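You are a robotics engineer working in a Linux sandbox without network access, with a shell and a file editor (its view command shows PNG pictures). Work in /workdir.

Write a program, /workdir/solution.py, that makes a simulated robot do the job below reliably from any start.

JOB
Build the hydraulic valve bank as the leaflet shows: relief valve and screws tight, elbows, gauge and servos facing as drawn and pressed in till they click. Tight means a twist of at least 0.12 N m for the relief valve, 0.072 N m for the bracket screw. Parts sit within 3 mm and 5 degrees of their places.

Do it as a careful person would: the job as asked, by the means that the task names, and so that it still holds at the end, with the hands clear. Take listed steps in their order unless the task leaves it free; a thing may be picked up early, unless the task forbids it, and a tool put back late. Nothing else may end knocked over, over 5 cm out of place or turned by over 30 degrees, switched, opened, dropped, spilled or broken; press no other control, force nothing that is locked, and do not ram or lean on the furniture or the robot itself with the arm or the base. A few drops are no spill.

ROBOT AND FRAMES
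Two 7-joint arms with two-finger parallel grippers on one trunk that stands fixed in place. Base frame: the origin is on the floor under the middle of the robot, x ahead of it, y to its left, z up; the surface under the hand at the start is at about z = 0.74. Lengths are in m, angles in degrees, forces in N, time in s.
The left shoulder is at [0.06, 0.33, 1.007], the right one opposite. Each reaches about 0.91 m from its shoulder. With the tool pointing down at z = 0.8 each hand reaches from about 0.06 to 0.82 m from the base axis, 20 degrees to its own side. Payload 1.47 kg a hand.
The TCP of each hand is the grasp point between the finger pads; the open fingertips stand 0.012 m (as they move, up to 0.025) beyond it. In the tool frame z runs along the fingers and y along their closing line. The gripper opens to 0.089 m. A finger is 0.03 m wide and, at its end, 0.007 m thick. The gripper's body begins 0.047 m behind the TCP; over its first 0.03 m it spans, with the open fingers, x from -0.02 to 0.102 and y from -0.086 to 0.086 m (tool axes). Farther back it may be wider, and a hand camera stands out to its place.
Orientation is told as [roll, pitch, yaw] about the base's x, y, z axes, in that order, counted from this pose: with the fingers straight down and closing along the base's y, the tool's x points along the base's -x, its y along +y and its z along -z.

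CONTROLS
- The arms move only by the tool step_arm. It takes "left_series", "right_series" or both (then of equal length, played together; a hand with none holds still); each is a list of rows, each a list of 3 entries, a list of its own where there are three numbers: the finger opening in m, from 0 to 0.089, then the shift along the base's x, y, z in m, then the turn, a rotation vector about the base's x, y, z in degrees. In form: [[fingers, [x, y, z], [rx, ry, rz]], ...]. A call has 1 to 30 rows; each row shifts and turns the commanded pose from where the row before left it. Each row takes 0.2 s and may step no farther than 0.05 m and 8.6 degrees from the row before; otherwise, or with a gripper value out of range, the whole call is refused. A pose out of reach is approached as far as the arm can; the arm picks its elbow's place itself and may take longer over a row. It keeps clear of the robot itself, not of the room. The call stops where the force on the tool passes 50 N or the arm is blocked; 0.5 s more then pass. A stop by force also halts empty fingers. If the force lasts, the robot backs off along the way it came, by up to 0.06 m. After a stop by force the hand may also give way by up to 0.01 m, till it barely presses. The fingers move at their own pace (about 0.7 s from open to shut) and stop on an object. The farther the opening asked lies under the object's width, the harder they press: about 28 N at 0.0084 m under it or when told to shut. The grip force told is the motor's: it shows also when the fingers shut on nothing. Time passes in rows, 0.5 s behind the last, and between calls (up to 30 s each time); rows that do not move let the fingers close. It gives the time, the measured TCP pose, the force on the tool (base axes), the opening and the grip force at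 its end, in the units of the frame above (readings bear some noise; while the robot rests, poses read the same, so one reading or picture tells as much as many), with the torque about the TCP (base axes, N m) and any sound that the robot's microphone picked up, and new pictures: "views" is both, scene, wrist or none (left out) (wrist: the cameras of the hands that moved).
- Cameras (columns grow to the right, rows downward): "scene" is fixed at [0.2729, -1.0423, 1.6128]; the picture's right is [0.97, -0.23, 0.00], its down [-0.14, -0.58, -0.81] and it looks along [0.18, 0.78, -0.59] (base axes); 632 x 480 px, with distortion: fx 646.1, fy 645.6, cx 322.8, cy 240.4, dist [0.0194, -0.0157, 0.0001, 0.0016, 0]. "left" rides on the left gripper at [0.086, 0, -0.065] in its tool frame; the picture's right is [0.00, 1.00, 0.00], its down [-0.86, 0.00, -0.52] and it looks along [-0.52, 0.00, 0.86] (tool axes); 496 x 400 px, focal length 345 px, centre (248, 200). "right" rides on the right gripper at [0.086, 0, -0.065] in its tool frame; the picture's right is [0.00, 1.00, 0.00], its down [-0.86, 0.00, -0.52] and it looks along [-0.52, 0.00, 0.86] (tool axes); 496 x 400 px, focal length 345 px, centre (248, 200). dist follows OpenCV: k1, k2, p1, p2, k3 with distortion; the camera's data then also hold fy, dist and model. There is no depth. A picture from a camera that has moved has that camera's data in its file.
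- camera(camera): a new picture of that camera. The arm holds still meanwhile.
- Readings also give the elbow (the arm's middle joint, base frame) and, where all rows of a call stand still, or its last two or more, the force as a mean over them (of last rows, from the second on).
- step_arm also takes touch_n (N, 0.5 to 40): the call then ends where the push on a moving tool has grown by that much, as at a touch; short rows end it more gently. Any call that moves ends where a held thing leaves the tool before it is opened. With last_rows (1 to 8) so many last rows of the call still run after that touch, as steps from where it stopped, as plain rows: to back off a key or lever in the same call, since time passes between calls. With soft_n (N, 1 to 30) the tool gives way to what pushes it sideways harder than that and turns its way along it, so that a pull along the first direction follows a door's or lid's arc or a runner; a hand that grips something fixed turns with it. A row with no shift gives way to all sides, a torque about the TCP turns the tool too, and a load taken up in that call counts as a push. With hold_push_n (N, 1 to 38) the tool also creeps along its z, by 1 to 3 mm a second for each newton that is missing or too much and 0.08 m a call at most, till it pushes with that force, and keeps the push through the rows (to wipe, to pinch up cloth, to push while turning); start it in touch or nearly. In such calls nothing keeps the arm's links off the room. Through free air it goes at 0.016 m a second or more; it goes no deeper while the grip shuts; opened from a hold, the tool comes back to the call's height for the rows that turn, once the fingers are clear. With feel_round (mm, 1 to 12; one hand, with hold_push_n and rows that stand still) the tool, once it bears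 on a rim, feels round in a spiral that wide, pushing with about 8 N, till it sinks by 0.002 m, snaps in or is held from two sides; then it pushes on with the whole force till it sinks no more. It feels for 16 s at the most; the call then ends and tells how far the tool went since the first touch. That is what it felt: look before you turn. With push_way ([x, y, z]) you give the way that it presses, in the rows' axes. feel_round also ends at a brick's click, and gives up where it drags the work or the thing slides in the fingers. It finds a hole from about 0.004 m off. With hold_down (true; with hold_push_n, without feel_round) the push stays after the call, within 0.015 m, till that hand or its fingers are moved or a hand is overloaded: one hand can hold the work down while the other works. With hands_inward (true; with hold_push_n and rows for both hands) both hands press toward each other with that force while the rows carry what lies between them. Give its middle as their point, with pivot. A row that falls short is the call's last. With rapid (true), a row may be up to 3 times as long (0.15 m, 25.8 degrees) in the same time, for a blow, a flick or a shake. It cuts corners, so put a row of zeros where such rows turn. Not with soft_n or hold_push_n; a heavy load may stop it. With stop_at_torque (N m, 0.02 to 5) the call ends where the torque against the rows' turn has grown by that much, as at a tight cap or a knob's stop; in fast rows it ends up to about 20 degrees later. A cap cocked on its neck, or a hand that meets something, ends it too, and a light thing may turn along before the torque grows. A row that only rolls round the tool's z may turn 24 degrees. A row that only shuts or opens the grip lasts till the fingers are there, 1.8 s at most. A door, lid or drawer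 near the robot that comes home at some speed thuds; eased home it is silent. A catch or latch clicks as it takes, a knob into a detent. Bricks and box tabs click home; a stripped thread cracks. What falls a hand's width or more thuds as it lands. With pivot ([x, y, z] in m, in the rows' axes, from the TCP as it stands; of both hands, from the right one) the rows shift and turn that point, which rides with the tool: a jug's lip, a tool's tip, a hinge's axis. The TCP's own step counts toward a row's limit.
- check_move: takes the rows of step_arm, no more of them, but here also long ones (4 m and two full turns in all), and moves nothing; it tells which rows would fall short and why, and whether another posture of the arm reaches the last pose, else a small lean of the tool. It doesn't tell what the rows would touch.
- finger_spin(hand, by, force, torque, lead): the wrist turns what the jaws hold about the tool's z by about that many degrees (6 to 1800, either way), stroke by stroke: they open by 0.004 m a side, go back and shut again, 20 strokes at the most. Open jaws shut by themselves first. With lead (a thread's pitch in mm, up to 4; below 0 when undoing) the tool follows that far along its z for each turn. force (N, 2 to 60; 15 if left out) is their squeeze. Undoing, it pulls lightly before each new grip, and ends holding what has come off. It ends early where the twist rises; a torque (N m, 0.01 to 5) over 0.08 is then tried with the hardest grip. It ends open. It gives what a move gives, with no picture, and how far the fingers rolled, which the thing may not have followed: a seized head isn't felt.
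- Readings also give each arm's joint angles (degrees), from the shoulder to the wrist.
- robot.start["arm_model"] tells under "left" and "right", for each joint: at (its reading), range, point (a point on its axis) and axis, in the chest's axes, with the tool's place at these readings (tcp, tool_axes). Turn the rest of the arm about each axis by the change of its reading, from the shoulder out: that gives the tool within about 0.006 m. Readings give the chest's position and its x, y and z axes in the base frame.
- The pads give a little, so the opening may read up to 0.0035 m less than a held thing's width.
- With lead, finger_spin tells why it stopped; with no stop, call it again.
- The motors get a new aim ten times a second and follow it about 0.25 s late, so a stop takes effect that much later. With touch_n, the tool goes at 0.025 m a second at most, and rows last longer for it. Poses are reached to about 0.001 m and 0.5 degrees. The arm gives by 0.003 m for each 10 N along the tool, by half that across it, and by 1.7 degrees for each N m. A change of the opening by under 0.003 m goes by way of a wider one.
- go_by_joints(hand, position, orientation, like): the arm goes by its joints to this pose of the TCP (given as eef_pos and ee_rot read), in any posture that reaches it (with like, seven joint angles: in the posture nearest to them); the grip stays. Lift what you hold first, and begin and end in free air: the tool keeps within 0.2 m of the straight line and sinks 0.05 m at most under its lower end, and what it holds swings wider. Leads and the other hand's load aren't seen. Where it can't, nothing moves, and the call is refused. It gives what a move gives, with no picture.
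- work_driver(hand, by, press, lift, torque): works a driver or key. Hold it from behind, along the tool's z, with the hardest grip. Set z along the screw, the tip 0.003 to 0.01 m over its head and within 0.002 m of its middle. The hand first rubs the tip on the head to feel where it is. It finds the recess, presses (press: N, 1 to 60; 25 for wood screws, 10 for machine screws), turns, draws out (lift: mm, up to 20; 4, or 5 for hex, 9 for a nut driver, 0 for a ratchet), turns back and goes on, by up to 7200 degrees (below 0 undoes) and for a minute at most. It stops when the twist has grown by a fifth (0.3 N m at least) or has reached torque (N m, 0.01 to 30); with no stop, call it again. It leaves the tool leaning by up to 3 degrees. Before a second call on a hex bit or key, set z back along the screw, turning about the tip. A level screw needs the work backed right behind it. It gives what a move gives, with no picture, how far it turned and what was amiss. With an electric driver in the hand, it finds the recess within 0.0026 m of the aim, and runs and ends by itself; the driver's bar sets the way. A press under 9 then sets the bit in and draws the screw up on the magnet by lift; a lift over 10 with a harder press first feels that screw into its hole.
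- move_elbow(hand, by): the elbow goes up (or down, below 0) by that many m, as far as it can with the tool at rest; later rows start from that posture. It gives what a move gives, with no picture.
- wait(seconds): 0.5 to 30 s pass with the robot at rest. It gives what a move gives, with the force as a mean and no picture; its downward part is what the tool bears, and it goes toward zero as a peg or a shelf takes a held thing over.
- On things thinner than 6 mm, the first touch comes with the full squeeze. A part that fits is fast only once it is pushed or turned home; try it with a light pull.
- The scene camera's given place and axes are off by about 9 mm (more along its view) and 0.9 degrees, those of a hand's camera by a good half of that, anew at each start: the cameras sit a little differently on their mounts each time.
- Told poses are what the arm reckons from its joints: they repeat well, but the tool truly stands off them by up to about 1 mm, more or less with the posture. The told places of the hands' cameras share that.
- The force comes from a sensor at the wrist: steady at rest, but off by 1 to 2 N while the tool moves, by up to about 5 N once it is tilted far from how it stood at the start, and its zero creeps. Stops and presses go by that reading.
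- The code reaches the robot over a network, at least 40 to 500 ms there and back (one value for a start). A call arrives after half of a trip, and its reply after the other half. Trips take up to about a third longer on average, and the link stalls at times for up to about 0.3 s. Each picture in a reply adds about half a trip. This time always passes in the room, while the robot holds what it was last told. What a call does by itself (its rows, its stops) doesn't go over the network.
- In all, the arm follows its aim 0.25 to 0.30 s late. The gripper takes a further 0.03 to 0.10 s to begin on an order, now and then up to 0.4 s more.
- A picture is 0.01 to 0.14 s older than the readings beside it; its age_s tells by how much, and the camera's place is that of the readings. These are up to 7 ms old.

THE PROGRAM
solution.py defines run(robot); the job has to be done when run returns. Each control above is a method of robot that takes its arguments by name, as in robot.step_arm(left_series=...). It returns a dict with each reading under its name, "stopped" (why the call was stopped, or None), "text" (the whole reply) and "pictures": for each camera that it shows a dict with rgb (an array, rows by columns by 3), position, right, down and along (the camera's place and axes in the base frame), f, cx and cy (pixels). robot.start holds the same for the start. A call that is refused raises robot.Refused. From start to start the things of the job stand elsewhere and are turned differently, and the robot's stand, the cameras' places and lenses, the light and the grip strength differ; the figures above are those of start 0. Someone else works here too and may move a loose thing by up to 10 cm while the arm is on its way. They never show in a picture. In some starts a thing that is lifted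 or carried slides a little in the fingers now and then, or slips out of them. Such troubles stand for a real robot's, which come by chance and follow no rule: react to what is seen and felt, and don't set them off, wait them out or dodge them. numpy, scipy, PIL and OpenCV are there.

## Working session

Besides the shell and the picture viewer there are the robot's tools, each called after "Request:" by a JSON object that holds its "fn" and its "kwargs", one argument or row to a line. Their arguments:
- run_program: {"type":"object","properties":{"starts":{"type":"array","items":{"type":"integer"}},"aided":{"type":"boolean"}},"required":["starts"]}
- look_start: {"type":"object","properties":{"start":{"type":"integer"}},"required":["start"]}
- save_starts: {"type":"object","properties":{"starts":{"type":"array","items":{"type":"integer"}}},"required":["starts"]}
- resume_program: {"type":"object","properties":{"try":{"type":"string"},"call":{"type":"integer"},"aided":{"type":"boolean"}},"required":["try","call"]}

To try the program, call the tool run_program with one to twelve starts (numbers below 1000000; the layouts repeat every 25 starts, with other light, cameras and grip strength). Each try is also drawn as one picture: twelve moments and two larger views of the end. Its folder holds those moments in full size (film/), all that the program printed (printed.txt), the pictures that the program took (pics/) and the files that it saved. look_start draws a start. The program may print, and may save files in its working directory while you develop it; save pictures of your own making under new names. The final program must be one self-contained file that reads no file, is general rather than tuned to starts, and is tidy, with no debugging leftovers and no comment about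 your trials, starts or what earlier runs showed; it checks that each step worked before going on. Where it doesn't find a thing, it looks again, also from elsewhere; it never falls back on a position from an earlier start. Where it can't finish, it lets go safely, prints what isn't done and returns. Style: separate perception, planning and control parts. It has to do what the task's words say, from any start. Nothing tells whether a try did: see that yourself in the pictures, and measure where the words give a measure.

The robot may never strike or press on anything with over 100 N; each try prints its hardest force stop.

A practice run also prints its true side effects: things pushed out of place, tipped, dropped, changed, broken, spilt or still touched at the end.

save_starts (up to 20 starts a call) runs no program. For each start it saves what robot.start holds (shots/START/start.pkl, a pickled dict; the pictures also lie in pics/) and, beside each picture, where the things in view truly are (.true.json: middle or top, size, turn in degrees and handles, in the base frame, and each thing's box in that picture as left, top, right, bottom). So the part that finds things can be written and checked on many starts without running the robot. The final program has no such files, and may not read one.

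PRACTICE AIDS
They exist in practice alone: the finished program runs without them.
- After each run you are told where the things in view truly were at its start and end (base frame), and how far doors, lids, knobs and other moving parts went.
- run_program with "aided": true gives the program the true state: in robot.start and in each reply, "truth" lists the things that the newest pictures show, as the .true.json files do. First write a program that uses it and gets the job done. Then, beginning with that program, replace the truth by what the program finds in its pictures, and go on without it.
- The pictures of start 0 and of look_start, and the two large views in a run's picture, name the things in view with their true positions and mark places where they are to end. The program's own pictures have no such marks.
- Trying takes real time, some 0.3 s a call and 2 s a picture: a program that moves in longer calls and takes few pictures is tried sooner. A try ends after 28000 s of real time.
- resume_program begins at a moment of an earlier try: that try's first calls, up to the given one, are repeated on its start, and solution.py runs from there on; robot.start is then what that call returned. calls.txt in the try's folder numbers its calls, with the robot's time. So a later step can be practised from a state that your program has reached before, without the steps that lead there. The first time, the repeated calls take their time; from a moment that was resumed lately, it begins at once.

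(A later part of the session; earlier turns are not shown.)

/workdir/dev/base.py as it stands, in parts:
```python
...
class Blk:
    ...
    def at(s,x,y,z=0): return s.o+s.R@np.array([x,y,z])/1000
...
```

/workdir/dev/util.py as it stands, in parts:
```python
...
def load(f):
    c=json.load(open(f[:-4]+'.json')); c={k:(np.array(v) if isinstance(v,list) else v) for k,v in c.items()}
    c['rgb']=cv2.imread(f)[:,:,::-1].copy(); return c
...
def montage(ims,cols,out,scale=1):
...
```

Request:
{"fn": "resume_program", "kwargs": {
  "try": "014_start7",
  "call": 93,
  "aided": true
}}

```text
start 7: the program ran to its end; ended at 562 s after 36 calls; force stops 0; side effects: vb tools pz is still touched; picture: runs/019_start7/film.png
truly, at the start (base frame, m): valve block middle [0.565, 0.037, 0.767], turned -95.0 degrees; valve spool middle [0.403, 0.204, 0.756], turned 148.0 degrees; shaft coupling middle [0.477, 0.338, 0.748], turned -123.0 degrees; valve spool middle [0.689, 0.164, 0.756], turned 96.0 degrees; shaft coupling middle [0.464, 0.071, 0.748], turned 30.0 degrees; valve spool middle [0.436, -0.098, 0.756], turned 9.0 degrees; shaft coupling middle [0.683, 0.096, 0.748], turned -103.0 degrees; servo plate middle [0.673, -0.02, 0.754], turned -95.0 degrees; valve servo middle [0.55, 0.355, 0.747], turned -163.0 degrees; valve servo middle [0.475, -0.026, 0.747], turned 174.0 degrees; valve servo middle [0.734, 0.329, 0.747], turned 15.0 degrees; red elbow middle [0.493, -0.089, 0.746], turned -98.0 degrees; blue elbow middle [0.419, -0.038, 0.746], turned 22.0 degrees; pressure gauge middle [0.6, -0.111, 0.754], turned 98.0 degrees; relief valve middle [0.419, -0.304, 0.754], turned -90.0 degrees; bracket screw middle [0.754, 0.033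, 0.748], turned 10.0 degrees
truly, at the end (base frame, m): valve block middle [0.565, 0.036, 0.767], turned -98.0 degrees; valve spool middle [0.579, 0.07, 0.761], turned 141.0 degrees; shaft coupling middle [0.58, 0.07, 0.78], turned -126.0 degrees; valve spool middle [0.574, 0.034, 0.761], turned 95.0 degrees; shaft coupling middle [0.421, 0.126, 0.748], turned 25.0 degrees; servo plate middle [0.582, 0.033, 0.794], turned -98.0 degrees; valve servo middle [0.55, 0.355, 0.747], turned -163.0 degrees; valve servo middle [0.475, -0.026, 0.747], turned 174.0 degrees; red elbow middle [0.493, -0.089, 0.746], turned -98.0 degrees; pressure gauge middle [0.6, -0.111, 0.754], turned 98.0 degrees; relief valve middle [0.419, -0.304, 0.754], turned -90.0 degrees; bracket screw middle [0.577, -0.034, 0.794], turned -66.0 degrees; cross screwdriver middle [0.575, -0.035, 0.894], turned -156.0 degrees; electric cross screwdriver middle [0.672, -0.223, 0.899], turned -109.0 degrees; plate rest middle [0.672, -0.02, 0.747], turned -95.0 degrees; screw block middle [0.55, -0.19, 0.749], turned -90.0 degrees
truly, parts that move: way bar (green end pushed in: it drives in; red: o slides from -5 (shut) to 5 (open) mm: 5 at the start, 5 to 5 on the way, 5 at the end; electric cross screwdriver shaft turns from 0 (shut) to 360 (open) degrees: 0 at the start, 0 to 0.1 on the way, 0.1 at the end
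spin .04 -85.7 [0.6 0.  0.6] -0.01 {'v': -98.0, 'b': -29.0} False
['fingers rolled: 2.0', 'strokes: 2', 'stopped: the twist at the wrist rose to the torque asked for']
spin 0.06 -97.9 [0.5 0.  0.8] 0.0 {'v': -98.0, 'b': -36.0} False
['fingers rolled: 2.0', 'strokes: 2', 'stopped: the twist at the wrist rose to the torque asked for']
spin 0.075 -107.3 [0.5 0.3 0.7] -0.01 {'v': -98.0, 'b': -44.0} False
['fingers rolled: 1.0', 'strokes: 2', 'stopped: the twist at the wrist rose to the torque asked for']
spin 0.085 -115.5 [0.5 0.2 0.6] -0.01 {'v': -98.0, 'b': -48.0} False
['chest axes: [[1.0, 0.0, 0.0], [0.0, 1.0, 0.0], [0.0, 0.0, 1.0]]', 'fingers rolled: 180.0', 'strokes: 3']
spin 0.1 108.9 [0.6 0.1 0.5] -0.01 {'v': -98.0, 'b': -55.0} False
['chest axes: [[1.0, 0.0, 0.0], [0.0, 1.0, 0.0], [0.0, 0.0, 1.0]]', 'fingers rolled: 180.0', 'strokes: 2']
spin 0.12 108.7 [ 0.4 -0.2  0.9] 0.0 {'v': -98.0, 'b': -57.0} False
['chest axes: [[1.0, 0.0, 0.0], [0.0, 1.0, 0.0], [0.0, 0.0, 1.0]]', 'fingers rolled: 180.0', 'strokes: 2']
spin 0.15 109.0 [ 0.5 -0.1  0.8] -0.01 {'v': -98.0, 'b': -60.0} False
held: t510.1 p[ 0.646  -0.2998  0.9054] r[-0.2, 0.0, -110.0] f[0.6 0.  0.5] tq[0.01 0.11 0.  ] gap0.0272 g27.8 
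SHORT of [ 0.5774 -0.033   0.954 ]: t518.2 p[ 0.5776 -0.0332  0.9612] r[0.0, -0.1, -110.0] f[-0.2 -1.4 11.2] tq[-0.22  0.26 -0.01] gap0.0272 g28.1 
[{'name': 'cross screwdriver', 'centre': [0.578, -0.035, 0.897], 'size': [0.032, 0.028, 0.19], 'yaw': -109.0, 'tilt': 1, 'foot_top_z': [0.802, 0.993]}, {'name': 'electric cross screwdriver', 'centre': [0.672, -0.223, 0.899], 'size': [0.042, 0.042, 0.134], 'yaw': -109.0, 'tilt': 0, 'foot_top_z': [0.832, 0.966]}, {'name': 'cross screwdriver', 'centre': [0.578, -0.035, 0.897], 'size': [0.032, 0.028, 0.19], 'yaw': -109.0, 'tilt': 1, 'foot_top_z': [0.802, 0.993]}, {'name': 'electric cross screwdriver', 'centre': [0.672, -0.223, 0.899], 'size': [0.042, 0.042, 0.134], 'yaw': -109.0, 'tilt': 0, 'foot_top_z': [0.832, 0.966]}]
drv: t561.2 p[ 0.5733 -0.0342  0.9583] r[-0.2, 2.2, -156.7] f[ 0.5 -0.1  0.6] tq[-0.02  0.11  0.  ] gap0.0268 g27.9 turned: 49.0 | stopped: the twist has grown
drv -156.7 [ 0.5 -0.1  0.6] 0.0 {'v': -98.0, 'b': -66.0} False
```

```bash
cd /workdir
df -h . | tail -1; mkdir -p src; cat > src/a_geometry.py <<'E'
"""Builds the hydraulic valve bank as its leaflet shows.

The file has five parts: geometry, models of the things, perception, planning and control.
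Poses are 4 x 4 matrices in the base frame, in metres; shapes are written in millimetres.
"""
import itertools
from dataclasses import dataclass, field

import cv2
import numpy as np
from scipy.optimize import least_squares
from scipy.spatial.transform import Rotation

# ======================================================================================
# Geometry
# ======================================================================================

MM = 0.001
TABLE = 0.74
X, Y, Z = np.eye(3)
TOOL_DOWN = np.diag([-1.0, 1.0, -1.0])


def turn(axis, degrees):
    """Rotation matrices about an axis; `degrees` may be an array."""
    k = np.cross(np.eye(3), axis)
    a = np.radians(degrees)[..., None, None]
    return np.eye(3) + np.sin(a) * k + (1 - np.cos(a)) * (k @ k)


def pose(rotation=np.eye(3), position=(0, 0, 0)):
    """Poses from rotations and positions, broadcast against each other."""
    rotation, position = np.asarray(rotation), np.asarray(position)
    out = np.zeros(np.broadcast_shapes(rotation.shape[:-2], position.shape[:-1]) + (4, 4))
    out[..., :3, :3], out[..., :3, 3], out[..., 3, 3] = rotation, position, 1
    return out


def shifted(poses, by):
    return pose(position=by) @ poses


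def inverse(poses):
    back = np.swapaxes(poses[..., :3, :3], -1, -2)
    return pose(back, -(back @ poses[..., :3, 3:])[..., 0])


def apply(poses, points):
    """Points (n x 3, or one) carried by one pose or by several."""
    moved = np.asarray(points) @ np.swapaxes(poses[..., :3, :3], -1, -2)
    return moved + (poses[..., None, :3, 3] if np.ndim(points) > 1 else poses[..., :3, 3])


def norm(vectors):
    return np.linalg.norm(vectors, axis=-1)


def unit(vectors):
    return vectors / np.maximum(norm(vectors), 1e-12)[..., None]


def rotvec(rotation):
    return Rotation.from_matrix(rotation).as_rotvec()


def angle_between(a, b):
    return np.degrees(np.arccos(np.clip((unit(a) * unit(b)).sum(-1), -1, 1)))


def heading(vector):
    return np.degrees(np.arctan2(vector[..., 1], vector[..., 0]))


def wrap(degrees):
    return (degrees + 180) % 360 - 180


def upright(rotation):
    """The nearest rotation whose z axis points straight up."""
    return Rotation.align_vectors([Z], [rotation[:, 2]])[0].as_matrix() @ rotation

E
cat > src/chain.py <<'E'
class Chain:
    """Kinematics of one arm. Joint angles are in degrees, one posture to a row."""

    STIFFNESS = np.array([0, 0, 1.0, 0, 0.25, 0, 0])
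    MARGIN = 8.0

    def __init__(self, start, side):
        model = start["arm_model"][side]
        chest = pose(np.transpose(start["chest axes"]), start["chest position"])
        self.at = np.array(model["at"])
        self.low, self.high = np.transpose(model["range"])
        self.points = apply(chest, model["point"])
        self.axes = np.array(model["axis"]) @ chest[:3, :3].T
        self.tool = chest @ pose(np.transpose(model["tool_axes"]), model["tcp"])
        self.shoulder = self.points[1]

    def forward(self, joints):
        """The tool's poses, and a point on each joint and its axis."""
        link = np.tile(np.eye(4), (len(joints), 1, 1))
        points, axes = [], []
        for i, (point, axis) in enumerate(zip(self.points, self.axes)):
            points.append(apply(link, point))
            axes.append(link[:, :3, :3] @ axis)
            rotation = turn(axis, joints[:, i] - self.at[i])
            link = link @ pose(rotation, point - rotation @ point)
        return link @ self.tool, np.stack(points, 1), np.stack(axes, 1)

    def strain(self, joints):
        """How far postures are from an easy one: elbow up, wrist straight, no joint near its end."""
        room = np.minimum(joints - self.low, self.high - joints)
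        return (self.STIFFNESS * np.radians(joints) ** 2).sum(-1) + (np.clip(1 - room / 35, 0, 1) ** 2).sum(-1)

    def follow(self, goals, joints, rounds=30):
        """Postures near `joints` that reach the goals, and which of them do."""
        joints = np.array(joints, float)
        for i in range(rounds + 1):
            tool, points, axes = self.forward(joints)
            twist = rotvec(goals[..., :3, :3] @ np.swapaxes(tool[:, :3, :3], 1, 2))
            error = np.hstack([goals[..., :3, 3] - tool[:, :3, 3], 0.2 * twist])
            if i == rounds:
                return joints, norm(error) < 0.001
            motion = np.concatenate([np.cross(axes, tool[:, None, :3, 3] - points), 0.2 * axes], 2)
            jacobian = np.swapaxes(motion, 1, 2)
            inverse_jacobian = motion @ np.linalg.inv(jacobian @ motion + 1e-4 * np.eye(6))
            crowding = np.clip(1 - (joints - self.low) / 35, 0, 1) - np.clip(1 - (self.high - joints) / 35, 0, 1)
            ease = (crowding - self.STIFFNESS * np.radians(joints)) * 0.3 * (i < rounds - 6)
            step = ease + (inverse_jacobian @ (error[..., None] - jacobian @ ease[..., None]))[..., 0]
            step *= np.minimum(1, 0.5 / np.maximum(abs(step).max(1, keepdims=True), 1e-9))
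            joints = np.clip(joints + np.degrees(step), self.low + self.MARGIN, self.high - self.MARGIN)

    def postures(self, goal):
        """Postures that reach a pose, the easiest first."""
        bearing = heading(apply(goal, -0.25 * Z) - self.shoulder)
        seeds = [[bearing, 20, 0, 90, wrist, 60, roll] for wrist in (-50, 0, 50) for roll in (-120, 0, 120)]
        joints, reached = self.follow(goal, seeds)
        joints = joints[reached & (abs(joints[:, 2]) < 80) & (abs(joints[:, 4]) < 135)]
        return joints[np.argsort(self.strain(joints))]
E
cat > tmp/t.py <<'E'
import pickle,time
exec(open('src/a_geometry.py').read()); exec(open('src/chain.py').read())
np.set_printoptions(precision=1,suppress=True,linewidth=150)
d=pickle.load(open('shots/7/start.pkl','rb')); print([k for k in d])
c=Chain(d,'right')
T=c.forward(np.array([[62.3,38.1,-31.2,85.1,21.3,62.8,-3.4]]))[0][0]; print(T[:3,3]*1000, heading(-T[:3,0]))
for p,yaw,tilt in [((0.55,0,0.8),180,0),((0.55,0,0.8),30,0),((0.55,0,0.8),60,0),((0.7,-0.1,0.8),180,0),((0.74,-0.3,0.8),180,0),((0.76,-0.3,0.8),180,0),((0.5,-0.2,0.77),180,65),((0.5,-0.2,0.77),90,65),((0.5,-0.2,0.77),270,65),((0.5,-0.2,0.77),0,65),((0.85,-0.1,0.78),200,35)]:
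    t=time.time(); q=c.postures(pose(turn(Z,yaw)@turn(Y,tilt)@TOOL_DOWN,p)); print(p,yaw,tilt,len(q),q[:1],c.strain(q[:1]),round(time.time()-t,3))
E
python tmp/t.py
```

```text
/dev/vda        252G  1.7G   80G   3% /
['stopped', 'text', 'time_s', 'left_eef_pos', 'left_ee_rot', 'left_force', 'left_wrist_torque', 'left_finger_gap', 'left_gripper_force', 'left_joint angles', 'left_elbow', 'right_eef_pos', 'right_ee_rot', 'right_force', 'right_wrist_torque', 'right_finger_gap', 'right_gripper_force', 'right_joint angles', 'right_elbow', 'chest position', 'chest axes', 'pictures', 'arm_model']
[540.3  60.5 870.1] -149.90874920727717
(0.55, 0, 0.8) 180 0 9 [[34.  34.4 -0.1 97.8  0.  47.9 33.9]] [0.] 0.016
(0.55, 0, 0.8) 30 0 5 [[  17.8   36.    19.1   97.4  -14.7   49.  -166.8]] [0.7] 0.015
(0.55, 0, 0.8) 60 0 6 [[ 40.4  34.6  -7.6  97.7   5.8  48.  150.3]] [0.1] 0.014
(0.7, -0.1, 0.8) 180 0 8 [[19.8 53.1 -0.  65.2  0.  61.7 19.8]] [0.] 0.015
(0.74, -0.3, 0.8) 180 0 9 [[ 2.5 53.3 -0.  64.9 -0.  61.8  2.5]] [0.] 0.014
(0.76, -0.3, 0.8) 180 0 8 [[ 2.5 59.6 -0.  53.5 -0.  66.9  2.4]] [0.] 0.015
(0.5, -0.2, 0.77) 180 65 2 [[ 48.4  51.1 -14.6 150.8  29.5 -76.1  22.2]] [0.4] 0.015
(0.5, -0.2, 0.77) 90 65 6 [[ 47.9  48.5 -11.3  96.2 -38.5  85.6 148.4]] [0.2] 0.014
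(0.5, -0.2, 0.77) 270 65 6 [[ -19.5   34.4   11.2  123.2   67.4   65.5 -153.8]] [0.5] 0.015
(0.5, -0.2, 0.77) 0 65 6 [[   5.8   80.    13.6   34.4    2.1  129.6 -163. ]] [0.5] 0.014
(0.85, -0.1, 0.78) 200 35 9 [[15.1 68.5  1.7 55.5  3.2 21.2 -7.4]] [0.] 0.014
```

```bash
cd /workdir && cat src/a_geometry.py src/chain.py > solution.py; cat >> solution.py <<'E'
import pickle
np.set_printoptions(precision=1,suppress=True,linewidth=150)
def run(robot):
    log=[]; truth={}; out=open('log.txt','w')
    def tcp(r,s): return pose(Rotation.from_euler('xyz',r[s+'_ee_rot'],degrees=True).as_matrix()@TOOL_DOWN,r[s+'_eef_pos'])
    def pic(s,tag):
        r=robot.camera(camera=s); c=dict(r['pictures'][s]); c['rgb']=cv2.imencode('.png',c['rgb'])[1]
        log.append(dict(tag=tag,hand=s,tcp=tcp(r,s),gap=r[s+'_finger_gap'],pic=c,truth=r.get('truth')))
    def go(s,T):
        q=C[s].postures(T)
        if not len(q): print('no ik',s,T[:3,3]*1000,file=out); return False
        try: r=robot.go_by_joints(hand=s,position=T[:3,3].tolist(),orientation=Rotation.from_matrix(T[:3,:3]@TOOL_DOWN).as_euler('xyz',degrees=True).tolist(),like=q[0].tolist())
        except robot.Refused as e: print('refused',s,T[:3,3]*1000,e,file=out); return False
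        print(s,r['time_s'],T[:3,3]*1000,(tcp(r,s)-T)[:3,3]*1000,q[0],np.array(r[s+'_joint angles'])-q[0],r['stopped'],file=out); return True
    def nadir(s,x,y,h=1.12):
        R=turn(Z,heading(np.array([x,y,0])-C[s].shoulder)+180)@turn(Y,31.13)@TOOL_DOWN
        return pose(R,np.array([x,y,h])-R@[0.086,0,-0.065])
    C={s:Chain(robot.start,s) for s in ('left','right')}
    park={s:nadir(s,0.40,0.62*g,1.15) for s,g in (('left',1),('right',-1))}
    for s in C: go(s,park[s])
    F=[]
    for s,g in (('left',1),('right',-1)):
        for k,(x,y) in enumerate([(0.48,0.35),(0.48,0.08),(0.70,0.08),(0.70,0.35),(0.70,0.62),(0.2,0.66)]):
            if go(s,nadir(s,x,y*g)): pic(s,'survey')
            if k==0:
                for gap in (0.05,0.02,0.0,0.089):
                    r=robot.step_arm(**{s+'_series':[[gap,[0,0,0],[0,0,0]]]})
                    if gap==0: F.append(robot.wait(seconds=0.5)[s+'_gripper_force'])
                    elif gap<0.08: pic(s,'fing')
        go(s,park[s]); pic(s,'survey')
    print('grip',F)
    out.close(); pickle.dump(log,open('log.pkl','wb'))
E
```

```text
(no output)
```

Request:
{"fn": "run_program", "kwargs": {
  "starts": [0,12],
  "aided": true
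}}

```text
start 0: the program crashed; ended at 10 s after 4 calls; force stops 0; side effects: none; picture: runs/020_start0/film.png
truly, at the start (base frame, m): valve block middle [0.564, -0.005, 0.767], turned -96.0 degrees; valve spool middle [0.537, 0.166, 0.756], turned 146.0 degrees; shaft coupling middle [0.725, 0.225, 0.748], turned -162.0 degrees; valve spool middle [0.475, 0.078, 0.756], turned 41.0 degrees; shaft coupling middle [0.476, 0.313, 0.748], turned 82.0 degrees; valve spool middle [0.441, -0.011, 0.756], turned -161.0 degrees; shaft coupling middle [0.729, 0.261, 0.748], turned -128.0 degrees; servo plate middle [0.67, -0.013, 0.754], turned -88.0 degrees; valve servo middle [0.538, 0.255, 0.747], turned 45.0 degrees; valve servo middle [0.608, 0.338, 0.747], turned -63.0 degrees; valve servo middle [0.651, 0.248, 0.758], turned -14.0 degrees; red elbow middle [0.409, -0.084, 0.746], turned 10.0 degrees; blue elbow middle [0.404, -0.342, 0.746], turned -90.0 degrees; pressure gauge middle [0.517, -0.307, 0.754], turned 82.0 degrees; relief valve middle [0.413, -0.196, 0.754], turned -171.0 degrees; bracket screw middle [0.559, -0.317, 0.748], turned -111.0 degrees
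truly, at the end (base frame, m): valve block middle [0.564, -0.005, 0.767], turned -96.0 degrees; valve spool middle [0.537, 0.166, 0.756], turned 146.0 degrees; shaft coupling middle [0.725, 0.225, 0.748], turned -162.0 degrees; valve spool middle [0.475, 0.078, 0.756], turned 41.0 degrees; shaft coupling middle [0.476, 0.313, 0.748], turned 82.0 degrees; valve spool middle [0.441, -0.011, 0.756], turned -161.0 degrees; shaft coupling middle [0.729, 0.261, 0.748], turned -128.0 degrees; servo plate middle [0.67, -0.013, 0.754], turned -88.0 degrees; valve servo middle [0.538, 0.255, 0.747], turned 45.0 degrees; valve servo middle [0.608, 0.338, 0.747], turned -63.0 degrees; valve servo middle [0.651, 0.248, 0.758], turned -14.0 degrees; blue elbow middle [0.404, -0.342, 0.746], turned -90.0 degrees; pressure gauge middle [0.517, -0.307, 0.754], turned 82.0 degrees; bracket screw middle [0.559, -0.317, 0.748], turned -111.0 degrees; spool block middle [0.47, 0.215, 0.752], turned -90.0 degrees; quick coupler middle [0.471, -0.574, 0.756], turned -100.0 degrees
Traceback (most recent call last):
  File "solution.py", line 162, in run
    if go(s,nadir(s,x,y*g)): pic(s,'survey')
                             ~~~^^^^^^^^^^^^
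  File "solution.py", line 146, in pic
    log.append(dict(tag=tag,hand=s,tcp=tcp(r,s),gap=r[s+'_finger_gap'],pic=c,truth=r.get('truth')))
                                       ~~~^^^^^
  File "solution.py", line 143, in tcp
    def tcp(r,s): return pose(Rotation.from_euler('xyz',r[s+'_ee_rot'],degrees=True).as_matrix()@TOOL_DOWN,r[s+'_eef_pos'])
                                                        ~^^^^^^^^^^^^^
KeyError: 'left_ee_rot'

start 12: the program crashed; ended at 9 s after 4 calls; force stops 0; side effects: none; picture: runs/020_start12/film.png
truly, at the start (base frame, m): valve block middle [0.506, -0.392, 0.767], turned -92.0 degrees; valve spool middle [0.677, -0.127, 0.756], turned -138.0 degrees; shaft coupling middle [0.674, -0.241, 0.748], turned 63.0 degrees; valve spool middle [0.793, -0.252, 0.756], turned 96.0 degrees; shaft coupling middle [0.38, -0.347, 0.748], turned -102.0 degrees; valve spool middle [0.732, -0.458, 0.756], turned -81.0 degrees; shaft coupling middle [0.393, -0.436, 0.748], turned -134.0 degrees; servo plate middle [0.58, -0.51, 0.754], turned -135.0 degrees; valve servo middle [0.877, -0.392, 0.747], turned 157.0 degrees; valve servo middle [0.77, -0.424, 0.747], turned 57.0 degrees; valve servo middle [0.694, -0.407, 0.747], turned -79.0 degrees; red elbow middle [0.597, -0.567, 0.746], turned 140.0 degrees; blue elbow middle [0.279, -0.44, 0.746], turned -77.0 degrees; pressure gauge middle [0.173, -0.617, 0.754], turned -148.0 degrees; relief valve middle [0.505, -0.582, 0.754], turned -85.0 degrees; bracket screw middle [0.414, -0.517, 0.748], turned 47.0 degrees
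truly, at the end (base frame, m): valve block middle [0.506, -0.392, 0.767], turned -92.0 degrees; valve spool middle [0.677, -0.127, 0.756], turned -138.0 degrees; shaft coupling middle [0.674, -0.241, 0.748], turned 63.0 degrees; valve spool middle [0.793, -0.252, 0.756], turned 96.0 degrees; shaft coupling middle [0.38, -0.347, 0.748], turned -102.0 degrees; valve spool middle [0.732, -0.458, 0.756], turned -81.0 degrees; shaft coupling middle [0.393, -0.436, 0.748], turned -134.0 degrees; servo plate middle [0.58, -0.51, 0.754], turned -135.0 degrees; valve servo middle [0.877, -0.392, 0.747], turned 157.0 degrees; valve servo middle [0.77, -0.424, 0.747], turned 57.0 degrees; valve servo middle [0.694, -0.407, 0.747], turned -79.0 degrees; red elbow middle [0.597, -0.567, 0.746], turned 140.0 degrees; blue elbow middle [0.279, -0.44, 0.746], turned -77.0 degrees; pressure gauge middle [0.173, -0.617, 0.754], turned -148.0 degrees; relief valve middle [0.505, -0.582, 0.754], turned -85.0 degrees; bracket screw middle [0.414, -0.517, 0.748], turned 47.0 degrees
Traceback (most recent call last):
  File "solution.py", line 162, in run
    if go(s,nadir(s,x,y*g)): pic(s,'survey')
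                             ~~~^^^^^^^^^^^^
  File "solution.py", line 146, in pic
    log.append(dict(tag=tag,hand=s,tcp=tcp(r,s),gap=r[s+'_finger_gap'],pic=c,truth=r.get('truth')))
                                       ~~~^^^^^
  File "solution.py", line 143, in tcp
    def tcp(r,s): return pose(Rotation.from_euler('xyz',r[s+'_ee_rot'],degrees=True).as_matrix()@TOOL_DOWN,r[s+'_eef_pos'])
                                                        ~^^^^^^^^^^^^^
KeyError: 'left_ee_rot'
```

```bash
cd /workdir && python - <<'E'
s=open('solution.py').read()
s=s.replace("log.append(dict(tag=tag,hand=s,tcp=tcp(r,s),gap=r[s+'_finger_gap'],pic=c,truth=r.get('truth')))","w=last[0]; log.append(dict(tag=tag,hand=s,tcp=tcp(w,s),gap=w[s+'_finger_gap'],pic=c,truth=r.get('truth')))")
s=s.replace("log=[]; truth={};","log=[]; last=[0];")
s=s.replace("        print(s,r['time_s']","        last[0]=r; print(s,r['time_s']")
s=s.replace("                    if gap==0:","                    last[0]=r\n                    if gap==0:")
open('solution.py','w').write(s)
E
```

```text
(no output)
```

Request:
{"fn": "run_program", "kwargs": {
  "starts": [0,12],
  "aided": true
}}

```text
start 0: the program ran to its end; ended at 61 s after 44 calls; force stops 0; side effects: none; picture: runs/021_start0/film.png
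truly, at the start (base frame, m): valve block middle [0.564, -0.005, 0.767], turned -96.0 degrees; valve spool middle [0.537, 0.166, 0.756], turned 146.0 degrees; shaft coupling middle [0.725, 0.225, 0.748], turned -162.0 degrees; valve spool middle [0.475, 0.078, 0.756], turned 41.0 degrees; shaft coupling middle [0.476, 0.313, 0.748], turned 82.0 degrees; valve spool middle [0.441, -0.011, 0.756], turned -161.0 degrees; shaft coupling middle [0.729, 0.261, 0.748], turned -128.0 degrees; servo plate middle [0.67, -0.013, 0.754], turned -88.0 degrees; valve servo middle [0.538, 0.255, 0.747], turned 45.0 degrees; valve servo middle [0.608, 0.338, 0.747], turned -63.0 degrees; valve servo middle [0.651, 0.248, 0.758], turned -14.0 degrees; red elbow middle [0.409, -0.084, 0.746], turned 10.0 degrees; blue elbow middle [0.404, -0.342, 0.746], turned -90.0 degrees; pressure gauge middle [0.517, -0.307, 0.754], turned 82.0 degrees; relief valve middle [0.413, -0.196, 0.754], turned -171.0 degrees; bracket screw middle [0.559, -0.317, 0.748], turned -111.0 degrees
truly, at the end (base frame, m): valve block middle [0.564, -0.005, 0.767], turned -96.0 degrees; valve spool middle [0.537, 0.166, 0.756], turned 146.0 degrees; shaft coupling middle [0.725, 0.225, 0.748], turned -162.0 degrees; valve spool middle [0.475, 0.078, 0.756], turned 41.0 degrees; shaft coupling middle [0.476, 0.313, 0.748], turned 82.0 degrees; valve spool middle [0.441, -0.011, 0.756], turned -161.0 degrees; shaft coupling middle [0.729, 0.261, 0.748], turned -128.0 degrees; servo plate middle [0.67, -0.013, 0.754], turned -88.0 degrees; valve servo middle [0.538, 0.255, 0.747], turned 45.0 degrees; valve servo middle [0.608, 0.338, 0.747], turned -63.0 degrees; valve servo middle [0.651, 0.248, 0.758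], turned -14.0 degrees; blue elbow middle [0.404, -0.342, 0.746], turned -90.0 degrees; pressure gauge middle [0.517, -0.307, 0.754], turned 82.0 degrees; bracket screw middle [0.559, -0.317, 0.748], turned -111.0 degrees; quick coupler middle [0.471, -0.574, 0.756], turned -100.0 degrees; lifting magnet middle [0.47, -0.675, 0.762], turned -90.0 degrees
grip [22.1, 22.6]

start 12: the program ran to its end; ended at 49 s after 44 calls; force stops 0; side effects: none; picture: runs/021_start12/film.png
truly, at the start (base frame, m): valve block middle [0.506, -0.392, 0.767], turned -92.0 degrees; valve spool middle [0.677, -0.127, 0.756], turned -138.0 degrees; shaft coupling middle [0.674, -0.241, 0.748], turned 63.0 degrees; valve spool middle [0.793, -0.252, 0.756], turned 96.0 degrees; shaft coupling middle [0.38, -0.347, 0.748], turned -102.0 degrees; valve spool middle [0.732, -0.458, 0.756], turned -81.0 degrees; shaft coupling middle [0.393, -0.436, 0.748], turned -134.0 degrees; servo plate middle [0.58, -0.51, 0.754], turned -135.0 degrees; valve servo middle [0.877, -0.392, 0.747], turned 157.0 degrees; valve servo middle [0.77, -0.424, 0.747], turned 57.0 degrees; valve servo middle [0.694, -0.407, 0.747], turned -79.0 degrees; red elbow middle [0.597, -0.567, 0.746], turned 140.0 degrees; blue elbow middle [0.279, -0.44, 0.746], turned -77.0 degrees; pressure gauge middle [0.173, -0.617, 0.754], turned -148.0 degrees; relief valve middle [0.505, -0.582, 0.754], turned -85.0 degrees; bracket screw middle [0.414, -0.517, 0.748], turned 47.0 degrees
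truly, at the end (base frame, m): valve block middle [0.506, -0.392, 0.767], turned -92.0 degrees; valve spool middle [0.677, -0.127, 0.756], turned -138.0 degrees; shaft coupling middle [0.674, -0.241, 0.748], turned 63.0 degrees; valve spool middle [0.793, -0.252, 0.756], turned 96.0 degrees; shaft coupling middle [0.38, -0.347, 0.748], turned -102.0 degrees; valve spool middle [0.732, -0.458, 0.756], turned -81.0 degrees; shaft coupling middle [0.393, -0.436, 0.748], turned -134.0 degrees; servo plate middle [0.58, -0.51, 0.754], turned -135.0 degrees; valve servo middle [0.877, -0.392, 0.747], turned 157.0 degrees; valve servo middle [0.77, -0.424, 0.747], turned 57.0 degrees; valve servo middle [0.694, -0.407, 0.747], turned -79.0 degrees; red elbow middle [0.597, -0.567, 0.746], turned 140.0 degrees; blue elbow middle [0.279, -0.44, 0.746], turned -77.0 degrees; pressure gauge middle [0.173, -0.617, 0.754], turned -148.0 degrees; relief valve middle [0.505, -0.582, 0.754], turned -85.0 degrees; bracket screw middle [0.414, -0.517, 0.748], turned 47.0 degrees
grip [21.4, 20.7]
```

```bash
cd /workdir && cat runs/021_start0/log.txt; grep -v "None$" runs/021_start12/log.txt; python -c "
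import sys,pickle; sys.path.insert(0,'dev')
from util import *
for s,o in ((0,'a'),(12,'b')):
  L=[l for l in pickle.load(open(f'runs/021_start{s}/log.pkl','rb')) if l['tag']=='survey']
  montage([cv2.imdecode(l['pic']['rgb'],1) for l in L],5,f'tmp/{o}.png',0.65)"
```

```text
left 3.8 [ 369.5  594.1 1049.9] [-0.1 -0.2 -0.1] [-43.8 -36.8   3.  147.8   3.3  37.8  -2.5] [ 0.7  0.1 -0.7 -0.  -0.2  0.1  0.1] None
right 7.8 [ 369.6 -594.  1049.9] [-0.2  0.3 -0.1] [-40.5 -36.7  -0.  147.9   0.   37.7  -0. ] [ 1.  -0.2 -0.9  0.2 -0.6 -0.2  0.4] None
left 9.8 [ 440.   348.1 1019.9] [-0.1 -0.   0.1] [ -2.9 -41.9   0.2 155.8   0.3  34.9  -0.2] [ 0.  -0.1  0.   0.1  0.1 -0.  -0.3] None
left 19.9 [ 445.6  100.5 1019.9] [-0.3 -0.3  0.3] [ 30.9 -25.7  -0.2 145.3  -0.1  29.3   0.1] [-0.3  0.   0.4 -0.1  0.3  0.3 -0.5] None
left 22.3 [ 662.7   94.6 1019.9] [0.4 0.1 0.3] [ 21.   12.6   0.3 104.9  -0.1  31.4   0.1] [ 3.2  0.1 -3.5 -0.2  1.4  0.2 -1. ] None
left 25.0 [ 660.   348.8 1019.9] [ 0.9 -1.   0.4] [ -1.8   3.9   0.  116.    0.   28.9  -0. ] [ 2.   0.1 -1.9 -0.1 -0.  -0.  -0.1] None
left 27.7 [ 663.6  603.5 1019.9] [ 0.1 -1.7  0.3] [-24.   15.5  -0.4 101.    0.2  32.4  -0.2] [ 0.5 -0.2 -0.4  0.2  0.6 -0.1 -0.3] None
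left 31.9 [ 184.3  623.2 1019.9] [ 0.8  0.  -0.5] [ -9.4 -79.8 -37.4 158.3 -59.   75.   46. ] [ 0.2  0.  -0.1  0.1 -0.3  0.   0.3] None
left 34.6 [ 369.5  594.1 1049.9] [0.5 0.  0.3] [-43.8 -36.8   3.  147.8   3.3  37.8  -2.5] [-0.1  0.2  0.1 -0.2 -0.   0.3  0. ] None
right 36.8 [ 440.  -348.1 1019.9] [-0.4  0.2 -0.2] [ -2.8 -41.9  -0.  155.8   0.   35.   -0. ] [-0.1 -0.1  0.2  0.1 -0.1  0.   0.1] None
right 47.2 [ 445.6 -100.5 1019.9] [0.2 0.4 0.3] [ 30.7 -25.8  -0.  145.3   0.   29.3  -0. ] [-0.7  0.1  0.8 -0.2  0.5  0.2 -0.3] None
right 49.4 [ 662.7  -94.6 1019.9] [-0.1  0.4 -0.2] [ 21.3  12.5   0.  105.    0.   31.3  -0. ] [ 2.3  0.2 -2.5 -0.2  1.5  0.4 -1.2] None
right 51.3 [ 660.  -348.7 1019.9] [-0.7 -0.7 -0.5] [ -1.8   3.9   0.  116.1   0.   28.9  -0. ] [ 0.8 -0.1 -0.9  0.2  0.4 -0.2 -0.5] None
right 54.0 [ 663.6 -603.5 1019.9] [ 0.1  2.1 -0.2] [-24.4  15.5   0.  101.    0.   32.4  -0. ] [ 0.5 -0.1 -0.3  0.  -0.3  0.2  0.3] None
right 57.8 [ 184.4 -623.2 1019.9] [ 0.3 -0.2  0. ] [-67.1 -59.3  -0.  163.6  -0.   44.5  -0. ] [ 0.8 -0.  -0.6  0.2 -1.1 -0.2  0.9] None
right 60.5 [ 369.6 -594.  1049.9] [-0.9  0.1  0.1] [-40.5 -36.7  -0.  147.9   0.   37.7  -0. ] [ 0.4 -0.3 -0.3  0.3 -0.6 -0.2  0.7] None
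```

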